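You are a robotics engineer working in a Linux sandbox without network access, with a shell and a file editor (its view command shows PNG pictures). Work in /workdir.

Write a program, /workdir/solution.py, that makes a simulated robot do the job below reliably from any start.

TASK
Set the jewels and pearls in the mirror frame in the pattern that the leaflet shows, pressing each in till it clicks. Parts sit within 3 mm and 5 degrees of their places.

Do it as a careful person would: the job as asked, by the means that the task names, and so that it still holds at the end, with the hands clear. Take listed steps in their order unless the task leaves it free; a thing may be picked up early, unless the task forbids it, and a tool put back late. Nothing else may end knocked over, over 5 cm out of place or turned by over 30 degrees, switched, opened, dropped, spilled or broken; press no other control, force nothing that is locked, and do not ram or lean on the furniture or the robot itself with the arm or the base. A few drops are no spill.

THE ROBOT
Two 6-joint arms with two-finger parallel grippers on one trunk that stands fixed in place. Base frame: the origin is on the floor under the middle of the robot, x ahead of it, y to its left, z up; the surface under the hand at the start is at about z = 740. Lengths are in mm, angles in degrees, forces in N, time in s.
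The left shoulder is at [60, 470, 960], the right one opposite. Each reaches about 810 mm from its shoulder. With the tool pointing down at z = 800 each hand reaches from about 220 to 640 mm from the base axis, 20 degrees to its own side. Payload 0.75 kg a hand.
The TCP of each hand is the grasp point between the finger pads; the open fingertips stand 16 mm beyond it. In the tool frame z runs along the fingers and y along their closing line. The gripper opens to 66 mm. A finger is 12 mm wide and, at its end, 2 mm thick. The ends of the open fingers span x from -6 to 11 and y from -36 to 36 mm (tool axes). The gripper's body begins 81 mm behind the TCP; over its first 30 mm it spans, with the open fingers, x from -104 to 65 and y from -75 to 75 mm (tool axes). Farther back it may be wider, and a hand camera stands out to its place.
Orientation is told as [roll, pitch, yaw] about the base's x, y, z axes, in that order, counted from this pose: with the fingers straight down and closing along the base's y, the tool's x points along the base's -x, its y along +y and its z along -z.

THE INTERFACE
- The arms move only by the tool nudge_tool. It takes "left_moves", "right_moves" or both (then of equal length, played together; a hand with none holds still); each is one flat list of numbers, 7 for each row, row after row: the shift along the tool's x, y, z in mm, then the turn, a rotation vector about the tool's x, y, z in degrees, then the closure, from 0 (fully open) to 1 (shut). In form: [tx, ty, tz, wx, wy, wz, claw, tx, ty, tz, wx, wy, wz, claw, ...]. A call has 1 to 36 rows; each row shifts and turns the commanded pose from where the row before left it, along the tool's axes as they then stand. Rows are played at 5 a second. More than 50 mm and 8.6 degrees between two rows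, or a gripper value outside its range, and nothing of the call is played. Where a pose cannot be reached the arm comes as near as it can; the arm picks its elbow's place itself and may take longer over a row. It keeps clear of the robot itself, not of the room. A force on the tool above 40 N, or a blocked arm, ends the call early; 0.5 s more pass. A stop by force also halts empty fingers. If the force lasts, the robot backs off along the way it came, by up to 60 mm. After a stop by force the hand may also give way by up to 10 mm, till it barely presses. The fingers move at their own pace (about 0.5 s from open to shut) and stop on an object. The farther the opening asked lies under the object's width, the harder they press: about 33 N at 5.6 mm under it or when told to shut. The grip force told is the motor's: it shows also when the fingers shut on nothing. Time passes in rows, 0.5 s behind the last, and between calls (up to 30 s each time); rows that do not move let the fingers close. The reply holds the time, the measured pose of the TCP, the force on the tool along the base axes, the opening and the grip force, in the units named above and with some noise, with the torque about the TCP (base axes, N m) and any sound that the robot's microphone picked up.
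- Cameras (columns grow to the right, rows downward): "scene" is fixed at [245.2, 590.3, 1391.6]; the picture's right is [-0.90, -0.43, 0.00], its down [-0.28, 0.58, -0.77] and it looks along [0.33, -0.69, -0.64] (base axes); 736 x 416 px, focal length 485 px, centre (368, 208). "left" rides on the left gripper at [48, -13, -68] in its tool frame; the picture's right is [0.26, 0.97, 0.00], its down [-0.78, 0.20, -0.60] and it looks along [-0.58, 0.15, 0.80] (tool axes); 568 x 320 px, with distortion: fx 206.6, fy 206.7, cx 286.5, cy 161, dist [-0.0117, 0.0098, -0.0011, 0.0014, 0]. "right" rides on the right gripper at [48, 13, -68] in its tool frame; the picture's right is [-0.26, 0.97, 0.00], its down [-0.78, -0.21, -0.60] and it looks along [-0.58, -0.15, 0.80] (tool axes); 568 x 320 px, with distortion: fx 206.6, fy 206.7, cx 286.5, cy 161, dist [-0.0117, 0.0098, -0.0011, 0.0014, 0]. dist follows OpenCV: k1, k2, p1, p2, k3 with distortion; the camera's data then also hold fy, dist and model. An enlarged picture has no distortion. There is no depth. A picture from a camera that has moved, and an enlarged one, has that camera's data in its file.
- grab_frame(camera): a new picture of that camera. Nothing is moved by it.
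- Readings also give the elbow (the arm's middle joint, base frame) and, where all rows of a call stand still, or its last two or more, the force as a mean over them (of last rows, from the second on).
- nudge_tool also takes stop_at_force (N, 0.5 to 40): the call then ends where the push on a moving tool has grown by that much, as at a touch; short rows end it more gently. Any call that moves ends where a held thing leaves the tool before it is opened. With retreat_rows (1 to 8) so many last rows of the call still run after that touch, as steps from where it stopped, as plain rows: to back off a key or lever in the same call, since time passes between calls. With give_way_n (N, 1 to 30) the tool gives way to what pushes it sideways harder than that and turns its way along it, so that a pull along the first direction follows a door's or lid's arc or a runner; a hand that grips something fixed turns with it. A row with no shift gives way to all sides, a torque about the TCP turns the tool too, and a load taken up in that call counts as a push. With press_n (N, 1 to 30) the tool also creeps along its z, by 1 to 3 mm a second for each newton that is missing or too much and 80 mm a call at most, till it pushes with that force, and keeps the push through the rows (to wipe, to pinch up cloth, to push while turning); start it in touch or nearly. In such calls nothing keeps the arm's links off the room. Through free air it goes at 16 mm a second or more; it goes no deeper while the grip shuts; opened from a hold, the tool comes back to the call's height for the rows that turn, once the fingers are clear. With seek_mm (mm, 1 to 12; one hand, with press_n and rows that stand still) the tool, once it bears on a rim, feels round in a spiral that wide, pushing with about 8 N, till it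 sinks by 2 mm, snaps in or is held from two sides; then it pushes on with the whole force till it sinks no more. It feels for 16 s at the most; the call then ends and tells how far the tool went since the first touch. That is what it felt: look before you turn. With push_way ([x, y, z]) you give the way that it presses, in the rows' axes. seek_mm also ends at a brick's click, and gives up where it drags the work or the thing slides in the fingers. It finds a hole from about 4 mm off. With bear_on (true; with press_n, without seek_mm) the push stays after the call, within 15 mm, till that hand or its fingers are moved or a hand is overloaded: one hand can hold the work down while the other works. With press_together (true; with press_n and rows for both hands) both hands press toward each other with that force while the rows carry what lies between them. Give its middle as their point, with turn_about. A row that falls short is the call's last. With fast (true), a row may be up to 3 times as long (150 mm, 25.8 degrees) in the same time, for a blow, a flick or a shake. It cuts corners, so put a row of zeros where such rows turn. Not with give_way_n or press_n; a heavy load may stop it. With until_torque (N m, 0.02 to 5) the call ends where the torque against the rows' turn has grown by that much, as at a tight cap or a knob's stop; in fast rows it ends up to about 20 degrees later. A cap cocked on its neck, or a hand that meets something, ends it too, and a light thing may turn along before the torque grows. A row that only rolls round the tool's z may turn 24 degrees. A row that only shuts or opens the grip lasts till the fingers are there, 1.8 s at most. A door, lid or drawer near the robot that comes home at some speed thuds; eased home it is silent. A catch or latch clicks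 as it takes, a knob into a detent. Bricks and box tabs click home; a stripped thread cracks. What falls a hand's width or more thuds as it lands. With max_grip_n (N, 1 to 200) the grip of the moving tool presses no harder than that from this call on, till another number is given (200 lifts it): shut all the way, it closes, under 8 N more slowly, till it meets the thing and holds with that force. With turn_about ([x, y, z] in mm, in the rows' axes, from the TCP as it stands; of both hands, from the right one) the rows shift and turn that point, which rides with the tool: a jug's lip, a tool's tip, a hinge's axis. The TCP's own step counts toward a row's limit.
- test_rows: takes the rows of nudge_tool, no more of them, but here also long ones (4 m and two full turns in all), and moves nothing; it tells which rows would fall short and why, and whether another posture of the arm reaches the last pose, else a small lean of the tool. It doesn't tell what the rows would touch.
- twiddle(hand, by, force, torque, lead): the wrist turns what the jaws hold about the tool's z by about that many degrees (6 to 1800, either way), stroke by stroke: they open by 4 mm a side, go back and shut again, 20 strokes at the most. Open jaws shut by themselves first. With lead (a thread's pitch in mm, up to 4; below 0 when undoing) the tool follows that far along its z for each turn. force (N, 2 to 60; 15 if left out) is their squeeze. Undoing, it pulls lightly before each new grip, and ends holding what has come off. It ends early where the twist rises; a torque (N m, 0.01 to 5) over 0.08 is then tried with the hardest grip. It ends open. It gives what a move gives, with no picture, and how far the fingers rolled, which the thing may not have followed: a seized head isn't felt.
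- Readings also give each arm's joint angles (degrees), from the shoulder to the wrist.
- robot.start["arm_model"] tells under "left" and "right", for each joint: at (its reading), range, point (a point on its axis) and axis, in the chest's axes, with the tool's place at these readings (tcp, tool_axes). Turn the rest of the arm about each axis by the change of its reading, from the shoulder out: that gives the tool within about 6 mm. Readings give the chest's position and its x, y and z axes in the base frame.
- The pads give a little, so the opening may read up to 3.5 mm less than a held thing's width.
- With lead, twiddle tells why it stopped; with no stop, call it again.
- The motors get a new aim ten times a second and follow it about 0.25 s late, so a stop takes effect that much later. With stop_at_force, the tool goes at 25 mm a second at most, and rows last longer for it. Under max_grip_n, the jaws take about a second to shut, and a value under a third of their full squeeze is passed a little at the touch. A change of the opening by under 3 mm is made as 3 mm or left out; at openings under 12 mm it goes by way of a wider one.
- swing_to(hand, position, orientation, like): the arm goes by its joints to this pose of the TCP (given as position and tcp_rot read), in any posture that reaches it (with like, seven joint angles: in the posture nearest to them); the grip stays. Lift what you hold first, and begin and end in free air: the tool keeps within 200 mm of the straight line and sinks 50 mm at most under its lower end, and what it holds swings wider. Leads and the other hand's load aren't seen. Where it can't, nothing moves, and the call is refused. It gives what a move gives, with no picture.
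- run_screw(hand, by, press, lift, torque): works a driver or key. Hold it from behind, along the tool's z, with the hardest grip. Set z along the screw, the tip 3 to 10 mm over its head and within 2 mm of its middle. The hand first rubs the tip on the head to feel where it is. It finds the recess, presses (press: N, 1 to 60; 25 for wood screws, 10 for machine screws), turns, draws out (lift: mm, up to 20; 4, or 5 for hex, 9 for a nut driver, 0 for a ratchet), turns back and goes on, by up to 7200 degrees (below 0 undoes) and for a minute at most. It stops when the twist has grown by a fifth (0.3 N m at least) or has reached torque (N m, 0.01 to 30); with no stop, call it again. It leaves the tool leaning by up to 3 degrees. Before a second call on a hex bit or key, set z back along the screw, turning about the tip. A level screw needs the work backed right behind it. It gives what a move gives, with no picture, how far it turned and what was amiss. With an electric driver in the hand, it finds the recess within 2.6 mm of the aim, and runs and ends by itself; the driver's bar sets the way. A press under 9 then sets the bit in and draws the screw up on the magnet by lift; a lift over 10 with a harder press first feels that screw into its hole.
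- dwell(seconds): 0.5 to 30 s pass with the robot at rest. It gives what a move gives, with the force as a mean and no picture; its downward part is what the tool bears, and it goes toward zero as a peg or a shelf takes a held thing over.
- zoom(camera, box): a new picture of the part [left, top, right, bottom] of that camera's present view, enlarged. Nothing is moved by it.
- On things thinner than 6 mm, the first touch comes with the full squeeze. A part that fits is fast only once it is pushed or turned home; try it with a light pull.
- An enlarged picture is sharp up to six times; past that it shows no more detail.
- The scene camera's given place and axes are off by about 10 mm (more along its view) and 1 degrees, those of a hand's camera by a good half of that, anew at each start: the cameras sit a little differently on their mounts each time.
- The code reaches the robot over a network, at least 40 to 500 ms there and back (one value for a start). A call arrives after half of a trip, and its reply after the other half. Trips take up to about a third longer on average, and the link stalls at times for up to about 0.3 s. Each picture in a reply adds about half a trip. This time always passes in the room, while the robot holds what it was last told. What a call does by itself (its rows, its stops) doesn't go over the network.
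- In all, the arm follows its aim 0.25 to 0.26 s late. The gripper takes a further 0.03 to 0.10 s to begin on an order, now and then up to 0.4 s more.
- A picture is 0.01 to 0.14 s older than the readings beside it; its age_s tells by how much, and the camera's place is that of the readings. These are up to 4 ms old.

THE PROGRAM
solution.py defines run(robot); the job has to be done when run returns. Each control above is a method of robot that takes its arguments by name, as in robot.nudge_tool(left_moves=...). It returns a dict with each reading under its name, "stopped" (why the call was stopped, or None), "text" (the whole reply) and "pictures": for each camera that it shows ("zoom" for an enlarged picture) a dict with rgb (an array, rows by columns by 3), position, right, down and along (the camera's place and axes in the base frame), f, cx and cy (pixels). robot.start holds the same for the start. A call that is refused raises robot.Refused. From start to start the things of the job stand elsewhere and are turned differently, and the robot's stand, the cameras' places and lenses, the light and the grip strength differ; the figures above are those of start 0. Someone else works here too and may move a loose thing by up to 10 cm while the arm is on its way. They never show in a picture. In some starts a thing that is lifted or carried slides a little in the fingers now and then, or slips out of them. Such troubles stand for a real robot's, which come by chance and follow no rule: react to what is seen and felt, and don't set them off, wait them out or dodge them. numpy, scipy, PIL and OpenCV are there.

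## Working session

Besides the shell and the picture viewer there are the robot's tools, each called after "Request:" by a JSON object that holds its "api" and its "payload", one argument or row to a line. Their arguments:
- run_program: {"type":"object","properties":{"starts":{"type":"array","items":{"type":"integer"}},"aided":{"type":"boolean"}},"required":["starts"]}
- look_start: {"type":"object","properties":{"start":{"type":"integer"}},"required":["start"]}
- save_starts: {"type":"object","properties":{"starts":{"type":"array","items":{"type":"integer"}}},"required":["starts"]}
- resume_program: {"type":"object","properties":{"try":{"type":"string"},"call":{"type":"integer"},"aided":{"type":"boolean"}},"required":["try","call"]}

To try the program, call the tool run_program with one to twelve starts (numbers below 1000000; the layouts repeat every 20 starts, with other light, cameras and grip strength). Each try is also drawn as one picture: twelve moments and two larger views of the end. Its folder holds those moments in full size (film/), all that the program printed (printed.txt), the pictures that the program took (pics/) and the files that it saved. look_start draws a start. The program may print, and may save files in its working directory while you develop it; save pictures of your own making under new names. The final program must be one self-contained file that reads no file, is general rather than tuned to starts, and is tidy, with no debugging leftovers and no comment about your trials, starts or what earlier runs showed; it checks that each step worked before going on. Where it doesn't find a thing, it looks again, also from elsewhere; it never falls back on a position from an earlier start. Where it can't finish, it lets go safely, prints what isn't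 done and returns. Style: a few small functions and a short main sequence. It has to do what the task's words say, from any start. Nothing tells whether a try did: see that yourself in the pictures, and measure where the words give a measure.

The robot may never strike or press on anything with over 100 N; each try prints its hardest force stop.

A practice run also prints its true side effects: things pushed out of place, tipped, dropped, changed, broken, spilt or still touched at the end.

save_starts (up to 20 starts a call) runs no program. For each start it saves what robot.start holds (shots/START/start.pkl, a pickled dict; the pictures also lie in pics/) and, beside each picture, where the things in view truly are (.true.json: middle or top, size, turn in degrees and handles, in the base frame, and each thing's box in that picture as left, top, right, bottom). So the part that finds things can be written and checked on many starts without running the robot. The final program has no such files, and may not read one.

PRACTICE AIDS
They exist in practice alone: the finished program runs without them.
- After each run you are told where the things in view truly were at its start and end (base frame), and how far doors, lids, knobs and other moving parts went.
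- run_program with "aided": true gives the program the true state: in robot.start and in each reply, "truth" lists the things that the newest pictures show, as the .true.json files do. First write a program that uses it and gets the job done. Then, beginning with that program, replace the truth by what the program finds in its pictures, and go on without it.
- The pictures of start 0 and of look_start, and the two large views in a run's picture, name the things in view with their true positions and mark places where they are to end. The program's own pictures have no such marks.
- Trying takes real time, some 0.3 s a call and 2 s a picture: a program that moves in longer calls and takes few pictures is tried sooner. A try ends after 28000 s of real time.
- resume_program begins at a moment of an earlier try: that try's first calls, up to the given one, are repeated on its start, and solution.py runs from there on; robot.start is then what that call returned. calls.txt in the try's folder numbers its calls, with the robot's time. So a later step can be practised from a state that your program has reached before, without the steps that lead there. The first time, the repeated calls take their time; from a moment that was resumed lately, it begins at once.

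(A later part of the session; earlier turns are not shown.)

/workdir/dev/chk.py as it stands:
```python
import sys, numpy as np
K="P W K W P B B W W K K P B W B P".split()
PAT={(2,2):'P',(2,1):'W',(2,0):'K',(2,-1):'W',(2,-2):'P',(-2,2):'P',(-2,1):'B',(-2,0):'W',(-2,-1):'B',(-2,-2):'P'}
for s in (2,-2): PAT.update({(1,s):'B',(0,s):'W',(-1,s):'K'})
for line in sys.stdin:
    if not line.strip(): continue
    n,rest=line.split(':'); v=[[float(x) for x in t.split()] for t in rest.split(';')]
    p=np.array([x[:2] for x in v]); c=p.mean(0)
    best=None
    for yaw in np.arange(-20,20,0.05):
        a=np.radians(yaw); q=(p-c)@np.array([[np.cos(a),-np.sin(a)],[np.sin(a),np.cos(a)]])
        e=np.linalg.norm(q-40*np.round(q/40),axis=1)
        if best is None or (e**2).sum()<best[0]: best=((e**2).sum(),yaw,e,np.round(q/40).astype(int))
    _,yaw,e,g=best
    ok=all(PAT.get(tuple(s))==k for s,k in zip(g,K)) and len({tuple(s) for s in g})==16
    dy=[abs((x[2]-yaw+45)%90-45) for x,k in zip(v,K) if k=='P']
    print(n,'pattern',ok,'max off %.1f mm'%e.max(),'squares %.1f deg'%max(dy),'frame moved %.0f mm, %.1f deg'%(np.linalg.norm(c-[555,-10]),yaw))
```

Request:
{"api": "run_program", "payload": {
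  "starts": [229,230,231,232,233,234,235,236,237,238,239,240],
  "aided": false
}}

```text
start 229: the program ran to its end; ended at 924 s after 677 calls; force stops 0; side effects: none; picture: runs/032_start229/film.png
truly, at the start (base frame, mm): square purple jewel middle [485.0, 215.0, 758.0], turned -90.0 degrees; dome pearl middle [615.0, -235.0, 759.0], turned -90.0 degrees; round pink jewel middle [485.0, 275.0, 758.0], turned -90.0 degrees; dome pearl middle [615.0, 275.0, 759.0], turned -90.0 degrees; square purple jewel middle [550.0, 155.0, 758.0], turned -90.0 degrees; round blue jewel middle [550.0, -175.0, 758.0], turned -90.0 degrees; round blue jewel middle [485.0, 155.0, 758.0], turned -90.0 degrees; dome pearl middle [550.0, 275.0, 759.0], turned -90.0 degrees; dome pearl middle [550.0, 215.0, 759.0], turned -90.0 degrees; round pink jewel middle [550.0, -295.0, 758.0], turned -90.0 degrees; round pink jewel middle [485.0, -295.0, 758.0], turned -90.0 degrees; square purple jewel middle [615.0, -295.0, 758.0], turned -90.0 degrees; round blue jewel middle [550.0, -235.0, 758.0], turned -90.0 degrees; dome pearl middle [615.0, 155.0, 759.0], turned -90.0 degrees; round blue jewel middle [485.0, -235.0, 758.0], turned -90.0 degrees; square purple jewel middle [615.0, 215.0, 758.0], turned -90.0 degrees
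truly, at the end (base frame, mm): square purple jewel middle [467.0, 50.0, 769.0], turned -173.0 degrees; dome pearl middle [639.0, -53.0, 770.0], turned -55.0 degrees; round pink jewel middle [507.0, 54.0, 769.0], turned -111.0 degrees; dome pearl middle [631.0, 27.0, 770.0], turned -110.0 degrees; square purple jewel middle [626.0, 67.0, 769.0], turned -84.0 degrees; round blue jewel middle [472.0, 10.0, 769.0], turned -72.0 degrees; round blue jewel middle [587.0, 62.0, 769.0], turned -93.0 degrees; dome pearl middle [547.0, 58.0, 770.0], turned -111.0 degrees; dome pearl middle [476.0, -30.0, 770.0], turned -117.0 degrees; round pink jewel middle [635.0, -13.0, 769.0], turned -111.0 degrees; round pink jewel middle [524.0, -105.0, 769.0], turned -66.0 degrees; square purple jewel middle [644.0, -92.0, 769.0], turned -84.0 degrees; round blue jewel middle [604.0, -97.0, 769.0], turned -74.0 degrees; dome pearl middle [564.0, -101.0, 770.0], turned -96.0 degrees; round blue jewel middle [480.0, -70.0, 769.0], turned -75.0 degrees; square purple jewel middle [484.0, -109.0, 769.0], turned -176.0 degrees
Every jewel has clicked in its place.

start 230: the program ran to its end; ended at 880 s after 652 calls; force stops 0; side effects: none; picture: runs/032_start230/film.png
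truly, at the start (base frame, mm): square purple jewel middle [485.0, 215.0, 758.0], turned -90.0 degrees; dome pearl middle [615.0, -235.0, 759.0], turned -90.0 degrees; round pink jewel middle [485.0, 275.0, 758.0], turned -90.0 degrees; dome pearl middle [615.0, 275.0, 759.0], turned -90.0 degrees; square purple jewel middle [550.0, 155.0, 758.0], turned -90.0 degrees; round blue jewel middle [550.0, -175.0, 758.0], turned -90.0 degrees; round blue jewel middle [485.0, 155.0, 758.0], turned -90.0 degrees; dome pearl middle [550.0, 275.0, 759.0], turned -90.0 degrees; dome pearl middle [550.0, 215.0, 759.0], turned -90.0 degrees; round pink jewel middle [550.0, -295.0, 758.0], turned -90.0 degrees; round pink jewel middle [485.0, -295.0, 758.0], turned -90.0 degrees; square purple jewel middle [615.0, -295.0, 758.0], turned -90.0 degrees; round blue jewel middle [550.0, -235.0, 758.0], turned -90.0 degrees; dome pearl middle [615.0, 155.0, 759.0], turned -90.0 degrees; round blue jewel middle [485.0, -235.0, 758.0], turned -90.0 degrees; square purple jewel middle [615.0, 215.0, 758.0], turned -90.0 degrees
truly, at the end (base frame, mm): square purple jewel middle [455.0, 49.0, 769.0], turned -175.0 degrees; dome pearl middle [623.0, -61.0, 770.0], turned -56.0 degrees; round pink jewel middle [495.0, 51.0, 769.0], turned -109.0 degrees; dome pearl middle [617.0, 19.0, 770.0], turned -110.0 degrees; square purple jewel middle [615.0, 59.0, 769.0], turned -87.0 degrees; round blue jewel middle [458.0, 9.0, 769.0], turned -72.0 degrees; round blue jewel middle [575.0, 56.0, 769.0], turned -90.0 degrees; dome pearl middle [460.0, -31.0, 770.0], turned -121.0 degrees; dome pearl middle [535.0, 54.0, 770.0], turned -115.0 degrees; round pink jewel middle [620.0, -21.0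, 769.0], turned -97.0 degrees; round pink jewel middle [505.0, -108.0, 769.0], turned -66.0 degrees; square purple jewel middle [625.0, -101.0, 769.0], turned -86.0 degrees; round blue jewel middle [463.0, -71.0, 769.0], turned -71.0 degrees; dome pearl middle [545.0, -106.0, 770.0], turned -80.0 degrees; round blue jewel middle [585.0, -103.0, 769.0], turned -79.0 degrees; square purple jewel middle [465.0, -111.0, 769.0], turned -177.0 degrees
Every jewel has clicked in its place.

start 231: the program ran to its end; ended at 877 s after 709 calls; force stops 0; side effects: none; picture: runs/032_start231/film.png
truly, at the start (base frame, mm): square purple jewel middle [485.0, 215.0, 758.0], turned -90.0 degrees; dome pearl middle [615.0, -235.0, 759.0], turned -90.0 degrees; round pink jewel middle [485.0, 275.0, 758.0], turned -90.0 degrees; dome pearl middle [615.0, 275.0, 759.0], turned -90.0 degrees; square purple jewel middle [550.0, 155.0, 758.0], turned -90.0 degrees; round blue jewel middle [550.0, -175.0, 758.0], turned -90.0 degrees; round blue jewel middle [485.0, 155.0, 758.0], turned -90.0 degrees; dome pearl middle [550.0, 275.0, 759.0], turned -90.0 degrees; dome pearl middle [550.0, 215.0, 759.0], turned -90.0 degrees; round pink jewel middle [550.0, -295.0, 758.0], turned -90.0 degrees; square purple jewel middle [615.0, -295.0, 758.0], turned -90.0 degrees; round blue jewel middle [550.0, -235.0, 758.0], turned -90.0 degrees; dome pearl middle [615.0, 155.0, 759.0], turned -90.0 degrees; round blue jewel middle [485.0, -235.0, 758.0], turned -90.0 degrees; square purple jewel middle [615.0, 215.0, 758.0], turned -90.0 degrees; mirror frame middle [571.0, -10.0, 756.0], turned -90.0 degrees
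truly, at the end (base frame, mm): square purple jewel middle [472.0, 41.0, 769.0], turned -173.0 degrees; dome pearl middle [644.0, -60.0, 770.0], turned -72.0 degrees; round pink jewel middle [511.0, 46.0, 769.0], turned -110.0 degrees; dome pearl middle [480.0, -38.0, 770.0], turned -124.0 degrees; square purple jewel middle [489.0, -118.0, 769.0], turned -173.0 degrees; round blue jewel middle [608.0, -104.0, 769.0], turned -80.0 degrees; round blue jewel middle [591.0, 55.0, 769.0], turned -91.0 degrees; dome pearl middle [551.0, 50.0, 770.0], turned -112.0 degrees; dome pearl middle [635.0, 19.0, 770.0], turned -101.0 degrees; round pink jewel middle [639.0, -20.0, 769.0], turned -110.0 degrees; round pink jewel middle [529.0, -113.0, 769.0], turned -65.0 degrees; square purple jewel middle [648.0, -100.0, 769.0], turned -83.0 degrees; round blue jewel middle [476.0, 2.0, 769.0], turned -67.0 degrees; dome pearl middle [569.0, -109.0, 770.0], turned -95.0 degrees; round blue jewel middle [485.0, -78.0, 769.0], turned -76.0 degrees; square purple jewel middle [631.0, 59.0, 769.0], turned -83.0 degrees
Every jewel has clicked in its place.

start 232: the program ran to its end; ended at 987 s after 694 calls; force stops 0; side effects: none; picture: runs/032_start232/film.png
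truly, at the start (base frame, mm): square purple jewel middle [485.0, 215.0, 758.0], turned -90.0 degrees; dome pearl middle [615.0, -235.0, 759.0], turned -90.0 degrees; round pink jewel middle [485.0, 275.0, 758.0], turned -90.0 degrees; dome pearl middle [615.0, 275.0, 759.0], turned -90.0 degrees; square purple jewel middle [550.0, 155.0, 758.0], turned -90.0 degrees; round blue jewel middle [550.0, -175.0, 758.0], turned -90.0 degrees; round blue jewel middle [485.0, 155.0, 758.0], turned -90.0 degrees; dome pearl middle [550.0, 275.0, 759.0], turned -90.0 degrees; dome pearl middle [550.0, 215.0, 759.0], turned -90.0 degrees; round pink jewel middle [550.0, -295.0, 758.0], turned -90.0 degrees; round pink jewel middle [485.0, -295.0, 758.0], turned -90.0 degrees; square purple jewel middle [615.0, -295.0, 758.0], turned -90.0 degrees; round blue jewel middle [550.0, -235.0, 758.0], turned -90.0 degrees; dome pearl middle [615.0, 155.0, 759.0], turned -90.0 degrees; round blue jewel middle [485.0, -235.0, 758.0], turned -90.0 degrees; square purple jewel middle [615.0, 215.0, 758.0], turned -90.0 degrees
truly, at the end (base frame, mm): square purple jewel middle [461.0, 53.0, 769.0], turned -174.0 degrees; dome pearl middle [631.0, -52.0, 770.0], turned -72.0 degrees; round pink jewel middle [500.0, 56.0, 769.0], turned -109.0 degrees; dome pearl middle [624.0, 27.0, 770.0], turned -109.0 degrees; square purple jewel middle [620.0, 67.0, 768.0], turned -85.0 degrees; round blue jewel middle [464.0, 13.0, 769.0], turned -71.0 degrees; round blue jewel middle [580.0, 64.0, 769.0], turned -90.0 degrees; dome pearl middle [540.0, 60.0, 770.0], turned -111.0 degrees; dome pearl middle [468.0, -27.0, 770.0], turned -114.0 degrees; round pink jewel middle [627.0, -12.0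, 769.0], turned -112.0 degrees; round pink jewel middle [515.0, -103.0, 769.0], turned -64.0 degrees; square purple jewel middle [634.0, -92.0, 769.0], turned -85.0 degrees; round blue jewel middle [595.0, -96.0, 769.0], turned -73.0 degrees; dome pearl middle [555.0, -99.0, 770.0], turned -80.0 degrees; round blue jewel middle [472.0, -67.0, 769.0], turned -75.0 degrees; square purple jewel middle [475.0, -107.0, 769.0], turned -177.0 degrees
Every jewel has clicked in its place.

start 233: the program ran to its end; ended at 1044 s after 745 calls; force stops 0; side effects: none; picture: runs/032_start233/film.png
truly, at the start (base frame, mm): square purple jewel middle [485.0, 215.0, 758.0], turned -90.0 degrees; dome pearl middle [615.0, -235.0, 759.0], turned -90.0 degrees; round pink jewel middle [485.0, 275.0, 758.0], turned -90.0 degrees; dome pearl middle [615.0, 275.0, 759.0], turned -90.0 degrees; square purple jewel middle [550.0, 155.0, 758.0], turned -90.0 degrees; round blue jewel middle [550.0, -175.0, 758.0], turned -90.0 degrees; round blue jewel middle [485.0, 155.0, 758.0], turned -90.0 degrees; dome pearl middle [550.0, 275.0, 759.0], turned -90.0 degrees; dome pearl middle [550.0, 215.0, 759.0], turned -90.0 degrees; round pink jewel middle [550.0, -295.0, 758.0], turned -90.0 degrees; round pink jewel middle [485.0, -295.0, 758.0], turned -90.0 degrees; square purple jewel middle [615.0, -295.0, 758.0], turned -90.0 degrees; round blue jewel middle [550.0, -235.0, 758.0], turned -90.0 degrees; dome pearl middle [615.0, 155.0, 759.0], turned -90.0 degrees; round blue jewel middle [485.0, -235.0, 758.0], turned -90.0 degrees; square purple jewel middle [615.0, 215.0, 758.0], turned -90.0 degrees
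truly, at the end (base frame, mm): square purple jewel middle [466.0, 53.0, 769.0], turned -175.0 degrees; dome pearl middle [636.0, -53.0, 770.0], turned -69.0 degrees; round pink jewel middle [506.0, 56.0, 769.0], turned -107.0 degrees; dome pearl middle [629.0, 27.0, 770.0], turned -123.0 degrees; square purple jewel middle [480.0, -107.0, 769.0], turned -177.0 degrees; round blue jewel middle [469.0, 13.0, 769.0], turned -71.0 degrees; round blue jewel middle [585.0, 63.0, 769.0], turned -90.0 degrees; dome pearl middle [545.0, 60.0, 770.0], turned -108.0 degrees; dome pearl middle [473.0, -27.0, 770.0], turned -126.0 degrees; round pink jewel middle [632.0, -13.0, 769.0], turned -95.0 degrees; round pink jewel middle [519.0, -103.0, 769.0], turned -64.0 degrees; square purple jewel middle [639.0, -93.0, 769.0], turned -86.0 degrees; round blue jewel middle [476.0, -67.0, 769.0], turned -53.0 degrees; dome pearl middle [559.0, -100.0, 770.0], turned -93.0 degrees; round blue jewel middle [599.0, -96.0, 769.0], turned -76.0 degrees; square purple jewel middle [625.0, 67.0, 769.0], turned -85.0 degrees
Every jewel has clicked in its place.

start 234: the program ran to its end; ended at 1018 s after 652 calls; force stops 0; side effects: none; picture: runs/032_start234/film.png
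truly, at the start (base frame, mm): square purple jewel middle [485.0, 215.0, 758.0], turned -90.0 degrees; dome pearl middle [615.0, -235.0, 759.0], turned -90.0 degrees; round pink jewel middle [485.0, 275.0, 758.0], turned -90.0 degrees; dome pearl middle [615.0, 275.0, 759.0], turned -90.0 degrees; square purple jewel middle [550.0, 155.0, 758.0], turned -90.0 degrees; round blue jewel middle [550.0, -175.0, 758.0], turned -90.0 degrees; round blue jewel middle [485.0, 155.0, 758.0], turned -90.0 degrees; dome pearl middle [550.0, 275.0, 759.0], turned -90.0 degrees; dome pearl middle [550.0, 215.0, 759.0], turned -90.0 degrees; round pink jewel middle [550.0, -295.0, 758.0], turned -90.0 degrees; round pink jewel middle [485.0, -295.0, 758.0], turned -90.0 degrees; square purple jewel middle [615.0, -295.0, 758.0], turned -90.0 degrees; round blue jewel middle [550.0, -235.0, 758.0], turned -90.0 degrees; dome pearl middle [615.0, 155.0, 759.0], turned -90.0 degrees; round blue jewel middle [485.0, -235.0, 758.0], turned -90.0 degrees; square purple jewel middle [615.0, 215.0, 758.0], turned -90.0 degrees
truly, at the end (base frame, mm): square purple jewel middle [453.0, 49.0, 769.0], turned -171.0 degrees; dome pearl middle [629.0, -47.0, 770.0], turned -72.0 degrees; round pink jewel middle [493.0, 55.0, 769.0], turned -110.0 degrees; dome pearl middle [617.0, 33.0, 770.0], turned -112.0 degrees; square purple jewel middle [611.0, 72.0, 769.0], turned -81.0 degrees; round blue jewel middle [471.0, -70.0, 769.0], turned -77.0 degrees; round blue jewel middle [572.0, 66.0, 769.0], turned -90.0 degrees; dome pearl middle [465.0, -30.0, 770.0], turned -123.0 degrees; dome pearl middle [532.0, 60.0, 770.0], turned -104.0 degrees; round pink jewel middle [623.0, -7.0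, 769.0], turned -111.0 degrees; round pink jewel middle [516.0, -104.0, 769.0], turned -66.0 degrees; square purple jewel middle [635.0, -86.0, 769.0], turned -82.0 degrees; round blue jewel middle [595.0, -92.0, 769.0], turned -73.0 degrees; dome pearl middle [556.0, -98.0, 770.0], turned -79.0 degrees; round blue jewel middle [459.0, 9.0, 769.0], turned -69.0 degrees; square purple jewel middle [477.0, -110.0, 769.0], turned -173.0 degrees
Every jewel has clicked in its place.

start 235: the program ran to its end; ended at 1058 s after 686 calls; force stops 0; side effects: none; picture: runs/032_start235/film.png
truly, at the start (base frame, mm): square purple jewel middle [485.0, 215.0, 758.0], turned -90.0 degrees; dome pearl middle [615.0, -235.0, 759.0], turned -90.0 degrees; round pink jewel middle [485.0, 275.0, 758.0], turned -90.0 degrees; dome pearl middle [615.0, 275.0, 759.0], turned -90.0 degrees; square purple jewel middle [550.0, 155.0, 758.0], turned -90.0 degrees; round blue jewel middle [550.0, -175.0, 758.0], turned -90.0 degrees; round blue jewel middle [485.0, 155.0, 758.0], turned -90.0 degrees; dome pearl middle [550.0, 275.0, 759.0], turned -90.0 degrees; dome pearl middle [550.0, 215.0, 759.0], turned -90.0 degrees; round pink jewel middle [550.0, -295.0, 758.0], turned -90.0 degrees; round pink jewel middle [485.0, -295.0, 758.0], turned -90.0 degrees; square purple jewel middle [615.0, -295.0, 758.0], turned -90.0 degrees; round blue jewel middle [550.0, -235.0, 758.0], turned -90.0 degrees; dome pearl middle [615.0, 155.0, 759.0], turned -90.0 degrees; round blue jewel middle [485.0, -235.0, 758.0], turned -90.0 degrees; square purple jewel middle [615.0, 215.0, 758.0], turned -90.0 degrees
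truly, at the end (base frame, mm): square purple jewel middle [454.0, 51.0, 769.0], turned -173.0 degrees; dome pearl middle [626.0, -51.0, 770.0], turned -70.0 degrees; round pink jewel middle [494.0, 55.0, 769.0], turned -109.0 degrees; dome pearl middle [618.0, 29.0, 770.0], turned -109.0 degrees; square purple jewel middle [613.0, 69.0, 769.0], turned -83.0 degrees; round blue jewel middle [459.0, 11.0, 769.0], turned -71.0 degrees; round blue jewel middle [573.0, 64.0, 769.0], turned -91.0 degrees; dome pearl middle [534.0, 60.0, 770.0], turned -109.0 degrees; dome pearl middle [463.0, -29.0, 770.0], turned -131.0 degrees; round pink jewel middle [622.0, -11.0, 769.0], turned -95.0 degrees; round pink jewel middle [512.0, -104.0, 769.0], turned -65.0 degrees; square purple jewel middle [631.0, -90.0, 769.0], turned -84.0 degrees; round blue jewel middle [591.0, -95.0, 769.0], turned -73.0 degrees; dome pearl middle [551.0, -99.0, 770.0], turned -95.0 degrees; round blue jewel middle [467.0, -68.0, 769.0], turned -74.0 degrees; square purple jewel middle [472.0, -108.0, 769.0], turned -174.0 degrees
Every jewel has clicked in its place.

start 236: the program ran to its end; ended at 879 s after 669 calls; force stops 0; side effects: none; picture: runs/032_start236/film.png
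truly, at the start (base frame, mm): square purple jewel middle [485.0, 215.0, 758.0], turned -90.0 degrees; dome pearl middle [615.0, -235.0, 759.0], turned -90.0 degrees; round pink jewel middle [485.0, 275.0, 758.0], turned -90.0 degrees; dome pearl middle [615.0, 275.0, 759.0], turned -90.0 degrees; square purple jewel middle [550.0, 155.0, 758.0], turned -90.0 degrees; round blue jewel middle [550.0, -175.0, 758.0], turned -90.0 degrees; round blue jewel middle [485.0, 155.0, 758.0], turned -90.0 degrees; dome pearl middle [550.0, 275.0, 759.0], turned -90.0 degrees; dome pearl middle [550.0, 215.0, 759.0], turned -90.0 degrees; round pink jewel middle [550.0, -295.0, 758.0], turned -90.0 degrees; round pink jewel middle [485.0, -295.0, 758.0], turned -90.0 degrees; square purple jewel middle [615.0, -295.0, 758.0], turned -90.0 degrees; round blue jewel middle [550.0, -235.0, 758.0], turned -90.0 degrees; dome pearl middle [615.0, 155.0, 759.0], turned -90.0 degrees; round blue jewel middle [485.0, -235.0, 758.0], turned -90.0 degrees; square purple jewel middle [615.0, 215.0, 758.0], turned -90.0 degrees
truly, at the end (base frame, mm): square purple jewel middle [462.0, 52.0, 769.0], turned -178.0 degrees; dome pearl middle [625.0, -64.0, 770.0], turned -74.0 degrees; round pink jewel middle [502.0, 53.0, 769.0], turned -110.0 degrees; dome pearl middle [546.0, -106.0, 770.0], turned -93.0 degrees; square purple jewel middle [622.0, 56.0, 769.0], turned -89.0 degrees; round blue jewel middle [586.0, -105.0, 769.0], turned -81.0 degrees; round blue jewel middle [582.0, 55.0, 769.0], turned -92.0 degrees; dome pearl middle [464.0, -28.0, 770.0], turned -121.0 degrees; dome pearl middle [542.0, 54.0, 770.0], turned -104.0 degrees; round pink jewel middle [624.0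, -24.0, 769.0], turned -112.0 degrees; round pink jewel middle [506.0, -107.0, 769.0], turned -67.0 degrees; square purple jewel middle [626.0, -104.0, 769.0], turned -90.0 degrees; round blue jewel middle [465.0, -68.0, 769.0], turned -70.0 degrees; dome pearl middle [623.0, 16.0, 770.0], turned -115.0 degrees; round blue jewel middle [463.0, 12.0, 769.0], turned -69.0 degrees; square purple jewel middle [466.0, -108.0, 769.0], turned 180.0 degrees
Every jewel has clicked in its place.

start 237: the program ran to its end; ended at 991 s after 679 calls; force stops 0; side effects: none; picture: runs/032_start237/film.png
truly, at the start (base frame, mm): square purple jewel middle [485.0, 215.0, 758.0], turned -90.0 degrees; dome pearl middle [615.0, -235.0, 759.0], turned -90.0 degrees; round pink jewel middle [485.0, 275.0, 758.0], turned -90.0 degrees; dome pearl middle [615.0, 275.0, 759.0], turned -90.0 degrees; square purple jewel middle [550.0, 155.0, 758.0], turned -90.0 degrees; round blue jewel middle [550.0, -175.0, 758.0], turned -90.0 degrees; round blue jewel middle [485.0, 155.0, 758.0], turned -90.0 degrees; dome pearl middle [550.0, 275.0, 759.0], turned -90.0 degrees; dome pearl middle [550.0, 215.0, 759.0], turned -90.0 degrees; round pink jewel middle [550.0, -295.0, 758.0], turned -90.0 degrees; round pink jewel middle [485.0, -295.0, 758.0], turned -90.0 degrees; square purple jewel middle [615.0, -295.0, 758.0], turned -90.0 degrees; round blue jewel middle [550.0, -235.0, 758.0], turned -90.0 degrees; dome pearl middle [615.0, 155.0, 759.0], turned -90.0 degrees; round blue jewel middle [485.0, -235.0, 758.0], turned -90.0 degrees; square purple jewel middle [615.0, 215.0, 758.0], turned -90.0 degrees
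truly, at the end (base frame, mm): square purple jewel middle [484.0, 66.0, 769.0], turned -178.0 degrees; dome pearl middle [647.0, -49.0, 770.0], turned -89.0 degrees; round pink jewel middle [524.0, 67.0, 769.0], turned -115.0 degrees; dome pearl middle [645.0, 31.0, 770.0], turned -115.0 degrees; square purple jewel middle [644.0, 71.0, 769.0], turned -89.0 degrees; round blue jewel middle [609.0, -90.0, 769.0], turned -84.0 degrees; round blue jewel middle [604.0, 70.0, 769.0], turned -96.0 degrees; dome pearl middle [486.0, -14.0, 770.0], turned -125.0 degrees; dome pearl middle [564.0, 68.0, 770.0], turned -108.0 degrees; round pink jewel middle [646.0, -9.0, 769.0], turned -116.0 degrees; round pink jewel middle [529.0, -93.0, 769.0], turned -69.0 degrees; square purple jewel middle [648.0, -89.0, 769.0], turned -88.0 degrees; round blue jewel middle [485.0, 26.0, 769.0], turned -83.0 degrees; dome pearl middle [569.0, -91.0, 770.0], turned -85.0 degrees; round blue jewel middle [487.0, -54.0, 769.0], turned -75.0 degrees; square purple jewel middle [489.0, -94.0, 769.0], turned -179.0 degrees
Every jewel has clicked in its place.

start 238: the program ran to its end; ended at 1085 s after 854 calls; force stops 0; side effects: none; picture: runs/032_start238/film.png
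truly, at the start (base frame, mm): square purple jewel middle [485.0, 215.0, 758.0], turned -90.0 degrees; dome pearl middle [615.0, -235.0, 759.0], turned -90.0 degrees; round pink jewel middle [485.0, 275.0, 758.0], turned -90.0 degrees; dome pearl middle [615.0, 275.0, 759.0], turned -90.0 degrees; square purple jewel middle [550.0, 155.0, 758.0], turned -90.0 degrees; round blue jewel middle [550.0, -175.0, 758.0], turned -90.0 degrees; round blue jewel middle [485.0, 155.0, 758.0], turned -90.0 degrees; dome pearl middle [550.0, 275.0, 759.0], turned -90.0 degrees; dome pearl middle [550.0, 215.0, 759.0], turned -90.0 degrees; round pink jewel middle [550.0, -295.0, 758.0], turned -90.0 degrees; round pink jewel middle [485.0, -295.0, 758.0], turned -90.0 degrees; square purple jewel middle [615.0, -295.0, 758.0], turned -90.0 degrees; round blue jewel middle [550.0, -235.0, 758.0], turned -90.0 degrees; dome pearl middle [615.0, 155.0, 759.0], turned -90.0 degrees; round blue jewel middle [485.0, -235.0, 758.0], turned -90.0 degrees; square purple jewel middle [615.0, 215.0, 758.0], turned -90.0 degrees
truly, at the end (base frame, mm): square purple jewel middle [461.0, 50.0, 769.0], turned -177.0 degrees; dome pearl middle [627.0, -61.0, 770.0], turned -57.0 degrees; round pink jewel middle [501.0, 52.0, 769.0], turned -113.0 degrees; dome pearl middle [623.0, 19.0, 770.0], turned -110.0 degrees; square purple jewel middle [621.0, 59.0, 769.0], turned -87.0 degrees; round blue jewel middle [463.0, 10.0, 769.0], turned -71.0 degrees; round blue jewel middle [581.0, 57.0, 768.0], turned -87.0 degrees; dome pearl middle [465.0, -30.0, 770.0], turned -124.0 degrees; dome pearl middle [541.0, 55.0, 770.0], turned -104.0 degrees; round pink jewel middle [625.0, -21.0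, 769.0], turned -68.0 degrees; round pink jewel middle [510.0, -107.0, 769.0], turned -61.0 degrees; square purple jewel middle [630.0, -101.0, 769.0], turned -87.0 degrees; round blue jewel middle [468.0, -70.0, 769.0], turned -70.0 degrees; dome pearl middle [550.0, -105.0, 770.0], turned -80.0 degrees; round blue jewel middle [590.0, -103.0, 769.0], turned -78.0 degrees; square purple jewel middle [470.0, -110.0, 769.0], turned -176.0 degrees
Every jewel has clicked in its place.

start 239: the program ran to its end; ended at 964 s after 728 calls; force stops 0; side effects: none; picture: runs/032_start239/film.png
truly, at the start (base frame, mm): square purple jewel middle [485.0, 215.0, 758.0], turned -90.0 degrees; dome pearl middle [615.0, -235.0, 759.0], turned -90.0 degrees; round pink jewel middle [485.0, 275.0, 758.0], turned -90.0 degrees; dome pearl middle [615.0, 275.0, 759.0], turned -90.0 degrees; square purple jewel middle [550.0, 155.0, 758.0], turned -90.0 degrees; round blue jewel middle [550.0, -175.0, 758.0], turned -90.0 degrees; round blue jewel middle [485.0, 155.0, 758.0], turned -90.0 degrees; dome pearl middle [550.0, 275.0, 759.0], turned -90.0 degrees; dome pearl middle [550.0, 215.0, 759.0], turned -90.0 degrees; round pink jewel middle [550.0, -295.0, 758.0], turned -90.0 degrees; round pink jewel middle [485.0, -295.0, 758.0], turned -90.0 degrees; square purple jewel middle [615.0, -295.0, 758.0], turned -90.0 degrees; round blue jewel middle [550.0, -235.0, 758.0], turned -90.0 degrees; dome pearl middle [615.0, 155.0, 759.0], turned -90.0 degrees; round blue jewel middle [485.0, -235.0, 758.0], turned -90.0 degrees; square purple jewel middle [615.0, 215.0, 758.0], turned -90.0 degrees
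truly, at the end (base frame, mm): square purple jewel middle [472.0, 60.0, 769.0], turned -177.0 degrees; dome pearl middle [638.0, -50.0, 770.0], turned -74.0 degrees; round pink jewel middle [511.0, 62.0, 769.0], turned -110.0 degrees; dome pearl middle [634.0, 30.0, 770.0], turned -110.0 degrees; square purple jewel middle [631.0, 70.0, 769.0], turned -85.0 degrees; round blue jewel middle [474.0, 20.0, 769.0], turned -71.0 degrees; round blue jewel middle [591.0, 67.0, 769.0], turned -91.0 degrees; dome pearl middle [476.0, -20.0, 770.0], turned -125.0 degrees; dome pearl middle [551.0, 65.0, 770.0], turned -104.0 degrees; round pink jewel middle [636.0, -10.0, 769.0], turned -139.0 degrees; round pink jewel middle [521.0, -97.0, 769.0], turned -66.0 degrees; square purple jewel middle [641.0, -90.0, 769.0], turned -178.0 degrees; round blue jewel middle [601.0, -93.0, 769.0], turned -74.0 degrees; dome pearl middle [561.0, -95.0, 770.0], turned -81.0 degrees; round blue jewel middle [479.0, -60.0, 769.0], turned -74.0 degrees; square purple jewel middle [481.0, -100.0, 769.0], turned -179.0 degrees
Every jewel has clicked in its place.

start 240: the program ran to its end; ended at 1094 s after 703 calls; force stops 0; side effects: none; picture: runs/032_start240/film.png
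truly, at the start (base frame, mm): square purple jewel middle [485.0, 215.0, 758.0], turned -90.0 degrees; dome pearl middle [615.0, -235.0, 759.0], turned -90.0 degrees; round pink jewel middle [485.0, 275.0, 758.0], turned -90.0 degrees; dome pearl middle [615.0, 275.0, 759.0], turned -90.0 degrees; square purple jewel middle [550.0, 155.0, 758.0], turned -90.0 degrees; round blue jewel middle [550.0, -175.0, 758.0], turned -90.0 degrees; round blue jewel middle [485.0, 155.0, 758.0], turned -90.0 degrees; dome pearl middle [550.0, 275.0, 759.0], turned -90.0 degrees; dome pearl middle [550.0, 215.0, 759.0], turned -90.0 degrees; round pink jewel middle [550.0, -295.0, 758.0], turned -90.0 degrees; round pink jewel middle [485.0, -295.0, 758.0], turned -90.0 degrees; square purple jewel middle [615.0, -295.0, 758.0], turned -90.0 degrees; round blue jewel middle [550.0, -235.0, 758.0], turned -90.0 degrees; dome pearl middle [615.0, 155.0, 759.0], turned -90.0 degrees; round blue jewel middle [485.0, -235.0, 758.0], turned -90.0 degrees; square purple jewel middle [615.0, 215.0, 758.0], turned -90.0 degrees
truly, at the end (base frame, mm): square purple jewel middle [459.0, 44.0, 769.0], turned -174.0 degrees; dome pearl middle [629.0, -60.0, 770.0], turned -53.0 degrees; round pink jewel middle [498.0, 48.0, 769.0], turned -108.0 degrees; dome pearl middle [622.0, 19.0, 770.0], turned -108.0 degrees; square purple jewel middle [473.0, -115.0, 769.0], turned -176.0 degrees; round blue jewel middle [462.0, 5.0, 769.0], turned -71.0 degrees; round blue jewel middle [578.0, 56.0, 769.0], turned -90.0 degrees; dome pearl middle [538.0, 52.0, 770.0], turned -109.0 degrees; dome pearl middle [466.0, -35.0, 770.0], turned -113.0 degrees; round pink jewel middle [625.0,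 -20.0, 769.0], turned -111.0 degrees; round pink jewel middle [513.0, -111.0, 769.0], turned -64.0 degrees; square purple jewel middle [633.0, -100.0, 769.0], turned -84.0 degrees; round blue jewel middle [593.0, -104.0, 769.0], turned -72.0 degrees; dome pearl middle [553.0, -107.0, 770.0], turned -78.0 degrees; round blue jewel middle [470.0, -75.0, 769.0], turned -75.0 degrees; square purple jewel middle [618.0, 59.0, 769.0], turned -85.0 degrees
Every jewel has clicked in its place.
```

```bash
cd /workdir && python3 dev/chk.py <<'E'
229:467 50 -173;639 -53;507 54;631 27;626 67 -84;472 10;587 62;547 58;476 -30;635 -13;524 -105;644 -92 -84;604 -97;564 -101;480 -70;484 -109 -176
230:455 49 -175;623 -61;495 51;617 19;615 59 -87;458 9;575 56;460 -31;535 54;620 -21;505 -108;625 -101 -86;463 -71;545 -106;585 -103;465 -111 -177
231:472 41 -173;644 -60;511 46;480 -38;489 -118 -173;608 -104;591 55;551 50;635 19;639 -20;529 -113;648 -100 -83;476 2;569 -109;485 -78;631 59 -83
232:461 53 -174;631 -52;500 56;624 27;620 67 -85;464 13;580 64;540 60;468 -27;627 -12;515 -103;634 -92 -85;595 -96;555 -99;472 -67;475 -107 -177
233:466 53 -175;636 -53;506 56;629 27;480 -107 -177;469 13;585 63;545 60;473 -27;632 -13;519 -103;639 -93 -86;476 -67;559 -100;599 -96;625 67 -85
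234:453 49 -171;629 -47;493 55;617 33;611 72 -81;471 -70;572 66;465 -30;532 60;623 -7;516 -104;635 -86 -82;595 -92;556 -98;459 9;477 -110 -173
235:454 51 -173;626 -51;494 55;618 29;613 69 -83;459 11;573 64;534 60;463 -29;622 -11;512 -104;631 -90 -84;591 -95;551 -99;467 -68;472 -108 -174
236:462 52 -178;625 -64;502 53;546 -106;622 56 -89;586 -105;582 55;464 -28;542 54;624 -24;506 -107;626 -104 -90;465 -68;623 16;463 12;466 -108 180
237:484 66 -178;647 -49;524 67;645 31;644 71 -89;609 -90;604 70;486 -14;564 68;646 -9;529 -93;648 -89 -88;485 26;569 -91;487 -54;489 -94 -179
238:461 50 -177;627 -61;501 52;623 19;621 59 -87;463 10;581 57;465 -30;541 55;625 -21;510 -107;630 -101 -87;468 -70;550 -105;590 -103;470 -110 -176
239:472 60 -177;638 -50;511 62;634 30;631 70 -85;474 20;591 67;476 -20;551 65;636 -10;521 -97;641 -90 -178;601 -93;561 -95;479 -60;481 -100 -179
240:459 44 -174;629 -60;498 48;622 19;473 -115 -176;462 5;578 56;538 52;466 -35;625 -20;513 -111;633 -100 -84;593 -104;553 -107;470 -75;618 59 -85
E
cmp solution.py dev/solution_final_031.py && echo same
```

```text
229 pattern True max off 0.7 mm squares 2.1 deg frame moved 11 mm, 6.1 deg
230 pattern True max off 0.6 mm squares 1.4 deg frame moved 22 mm, 3.6 deg
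231 pattern True max off 0.6 mm squares 0.6 deg frame moved 20 mm, 6.4 deg
232 pattern True max off 0.6 mm squares 2.3 deg frame moved 12 mm, 5.3 deg
233 pattern True max off 0.5 mm squares 2.0 deg frame moved 10 mm, 5.0 deg
234 pattern True max off 0.6 mm squares 1.5 deg frame moved 14 mm, 8.5 deg
235 pattern True max off 0.6 mm squares 0.6 deg frame moved 16 mm, 6.4 deg
236 pattern True max off 0.0 mm squares 1.5 deg frame moved 19 mm, 1.5 deg
237 pattern True max off 0.7 mm squares 0.8 deg frame moved 11 mm, 1.8 deg
238 pattern True max off 0.5 mm squares 0.8 deg frame moved 18 mm, 3.2 deg
239 pattern True max off 0.6 mm squares 2.5 deg frame moved 5 mm, 3.5 deg
240 pattern True max off 0.7 mm squares 1.3 deg frame moved 20 mm, 5.3 deg
same
```

View /workdir/runs/032_start238/film.png

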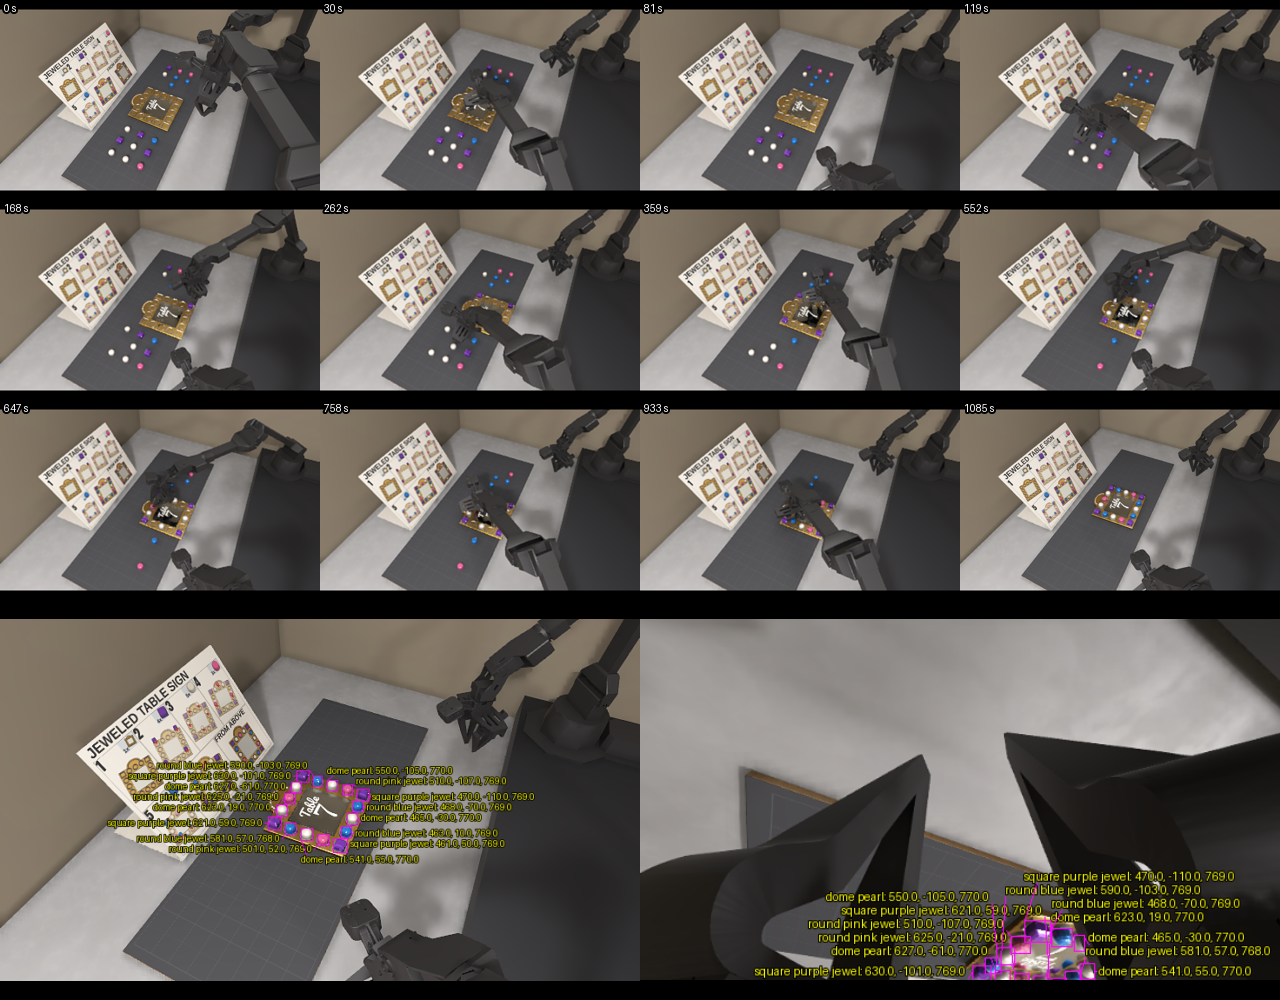

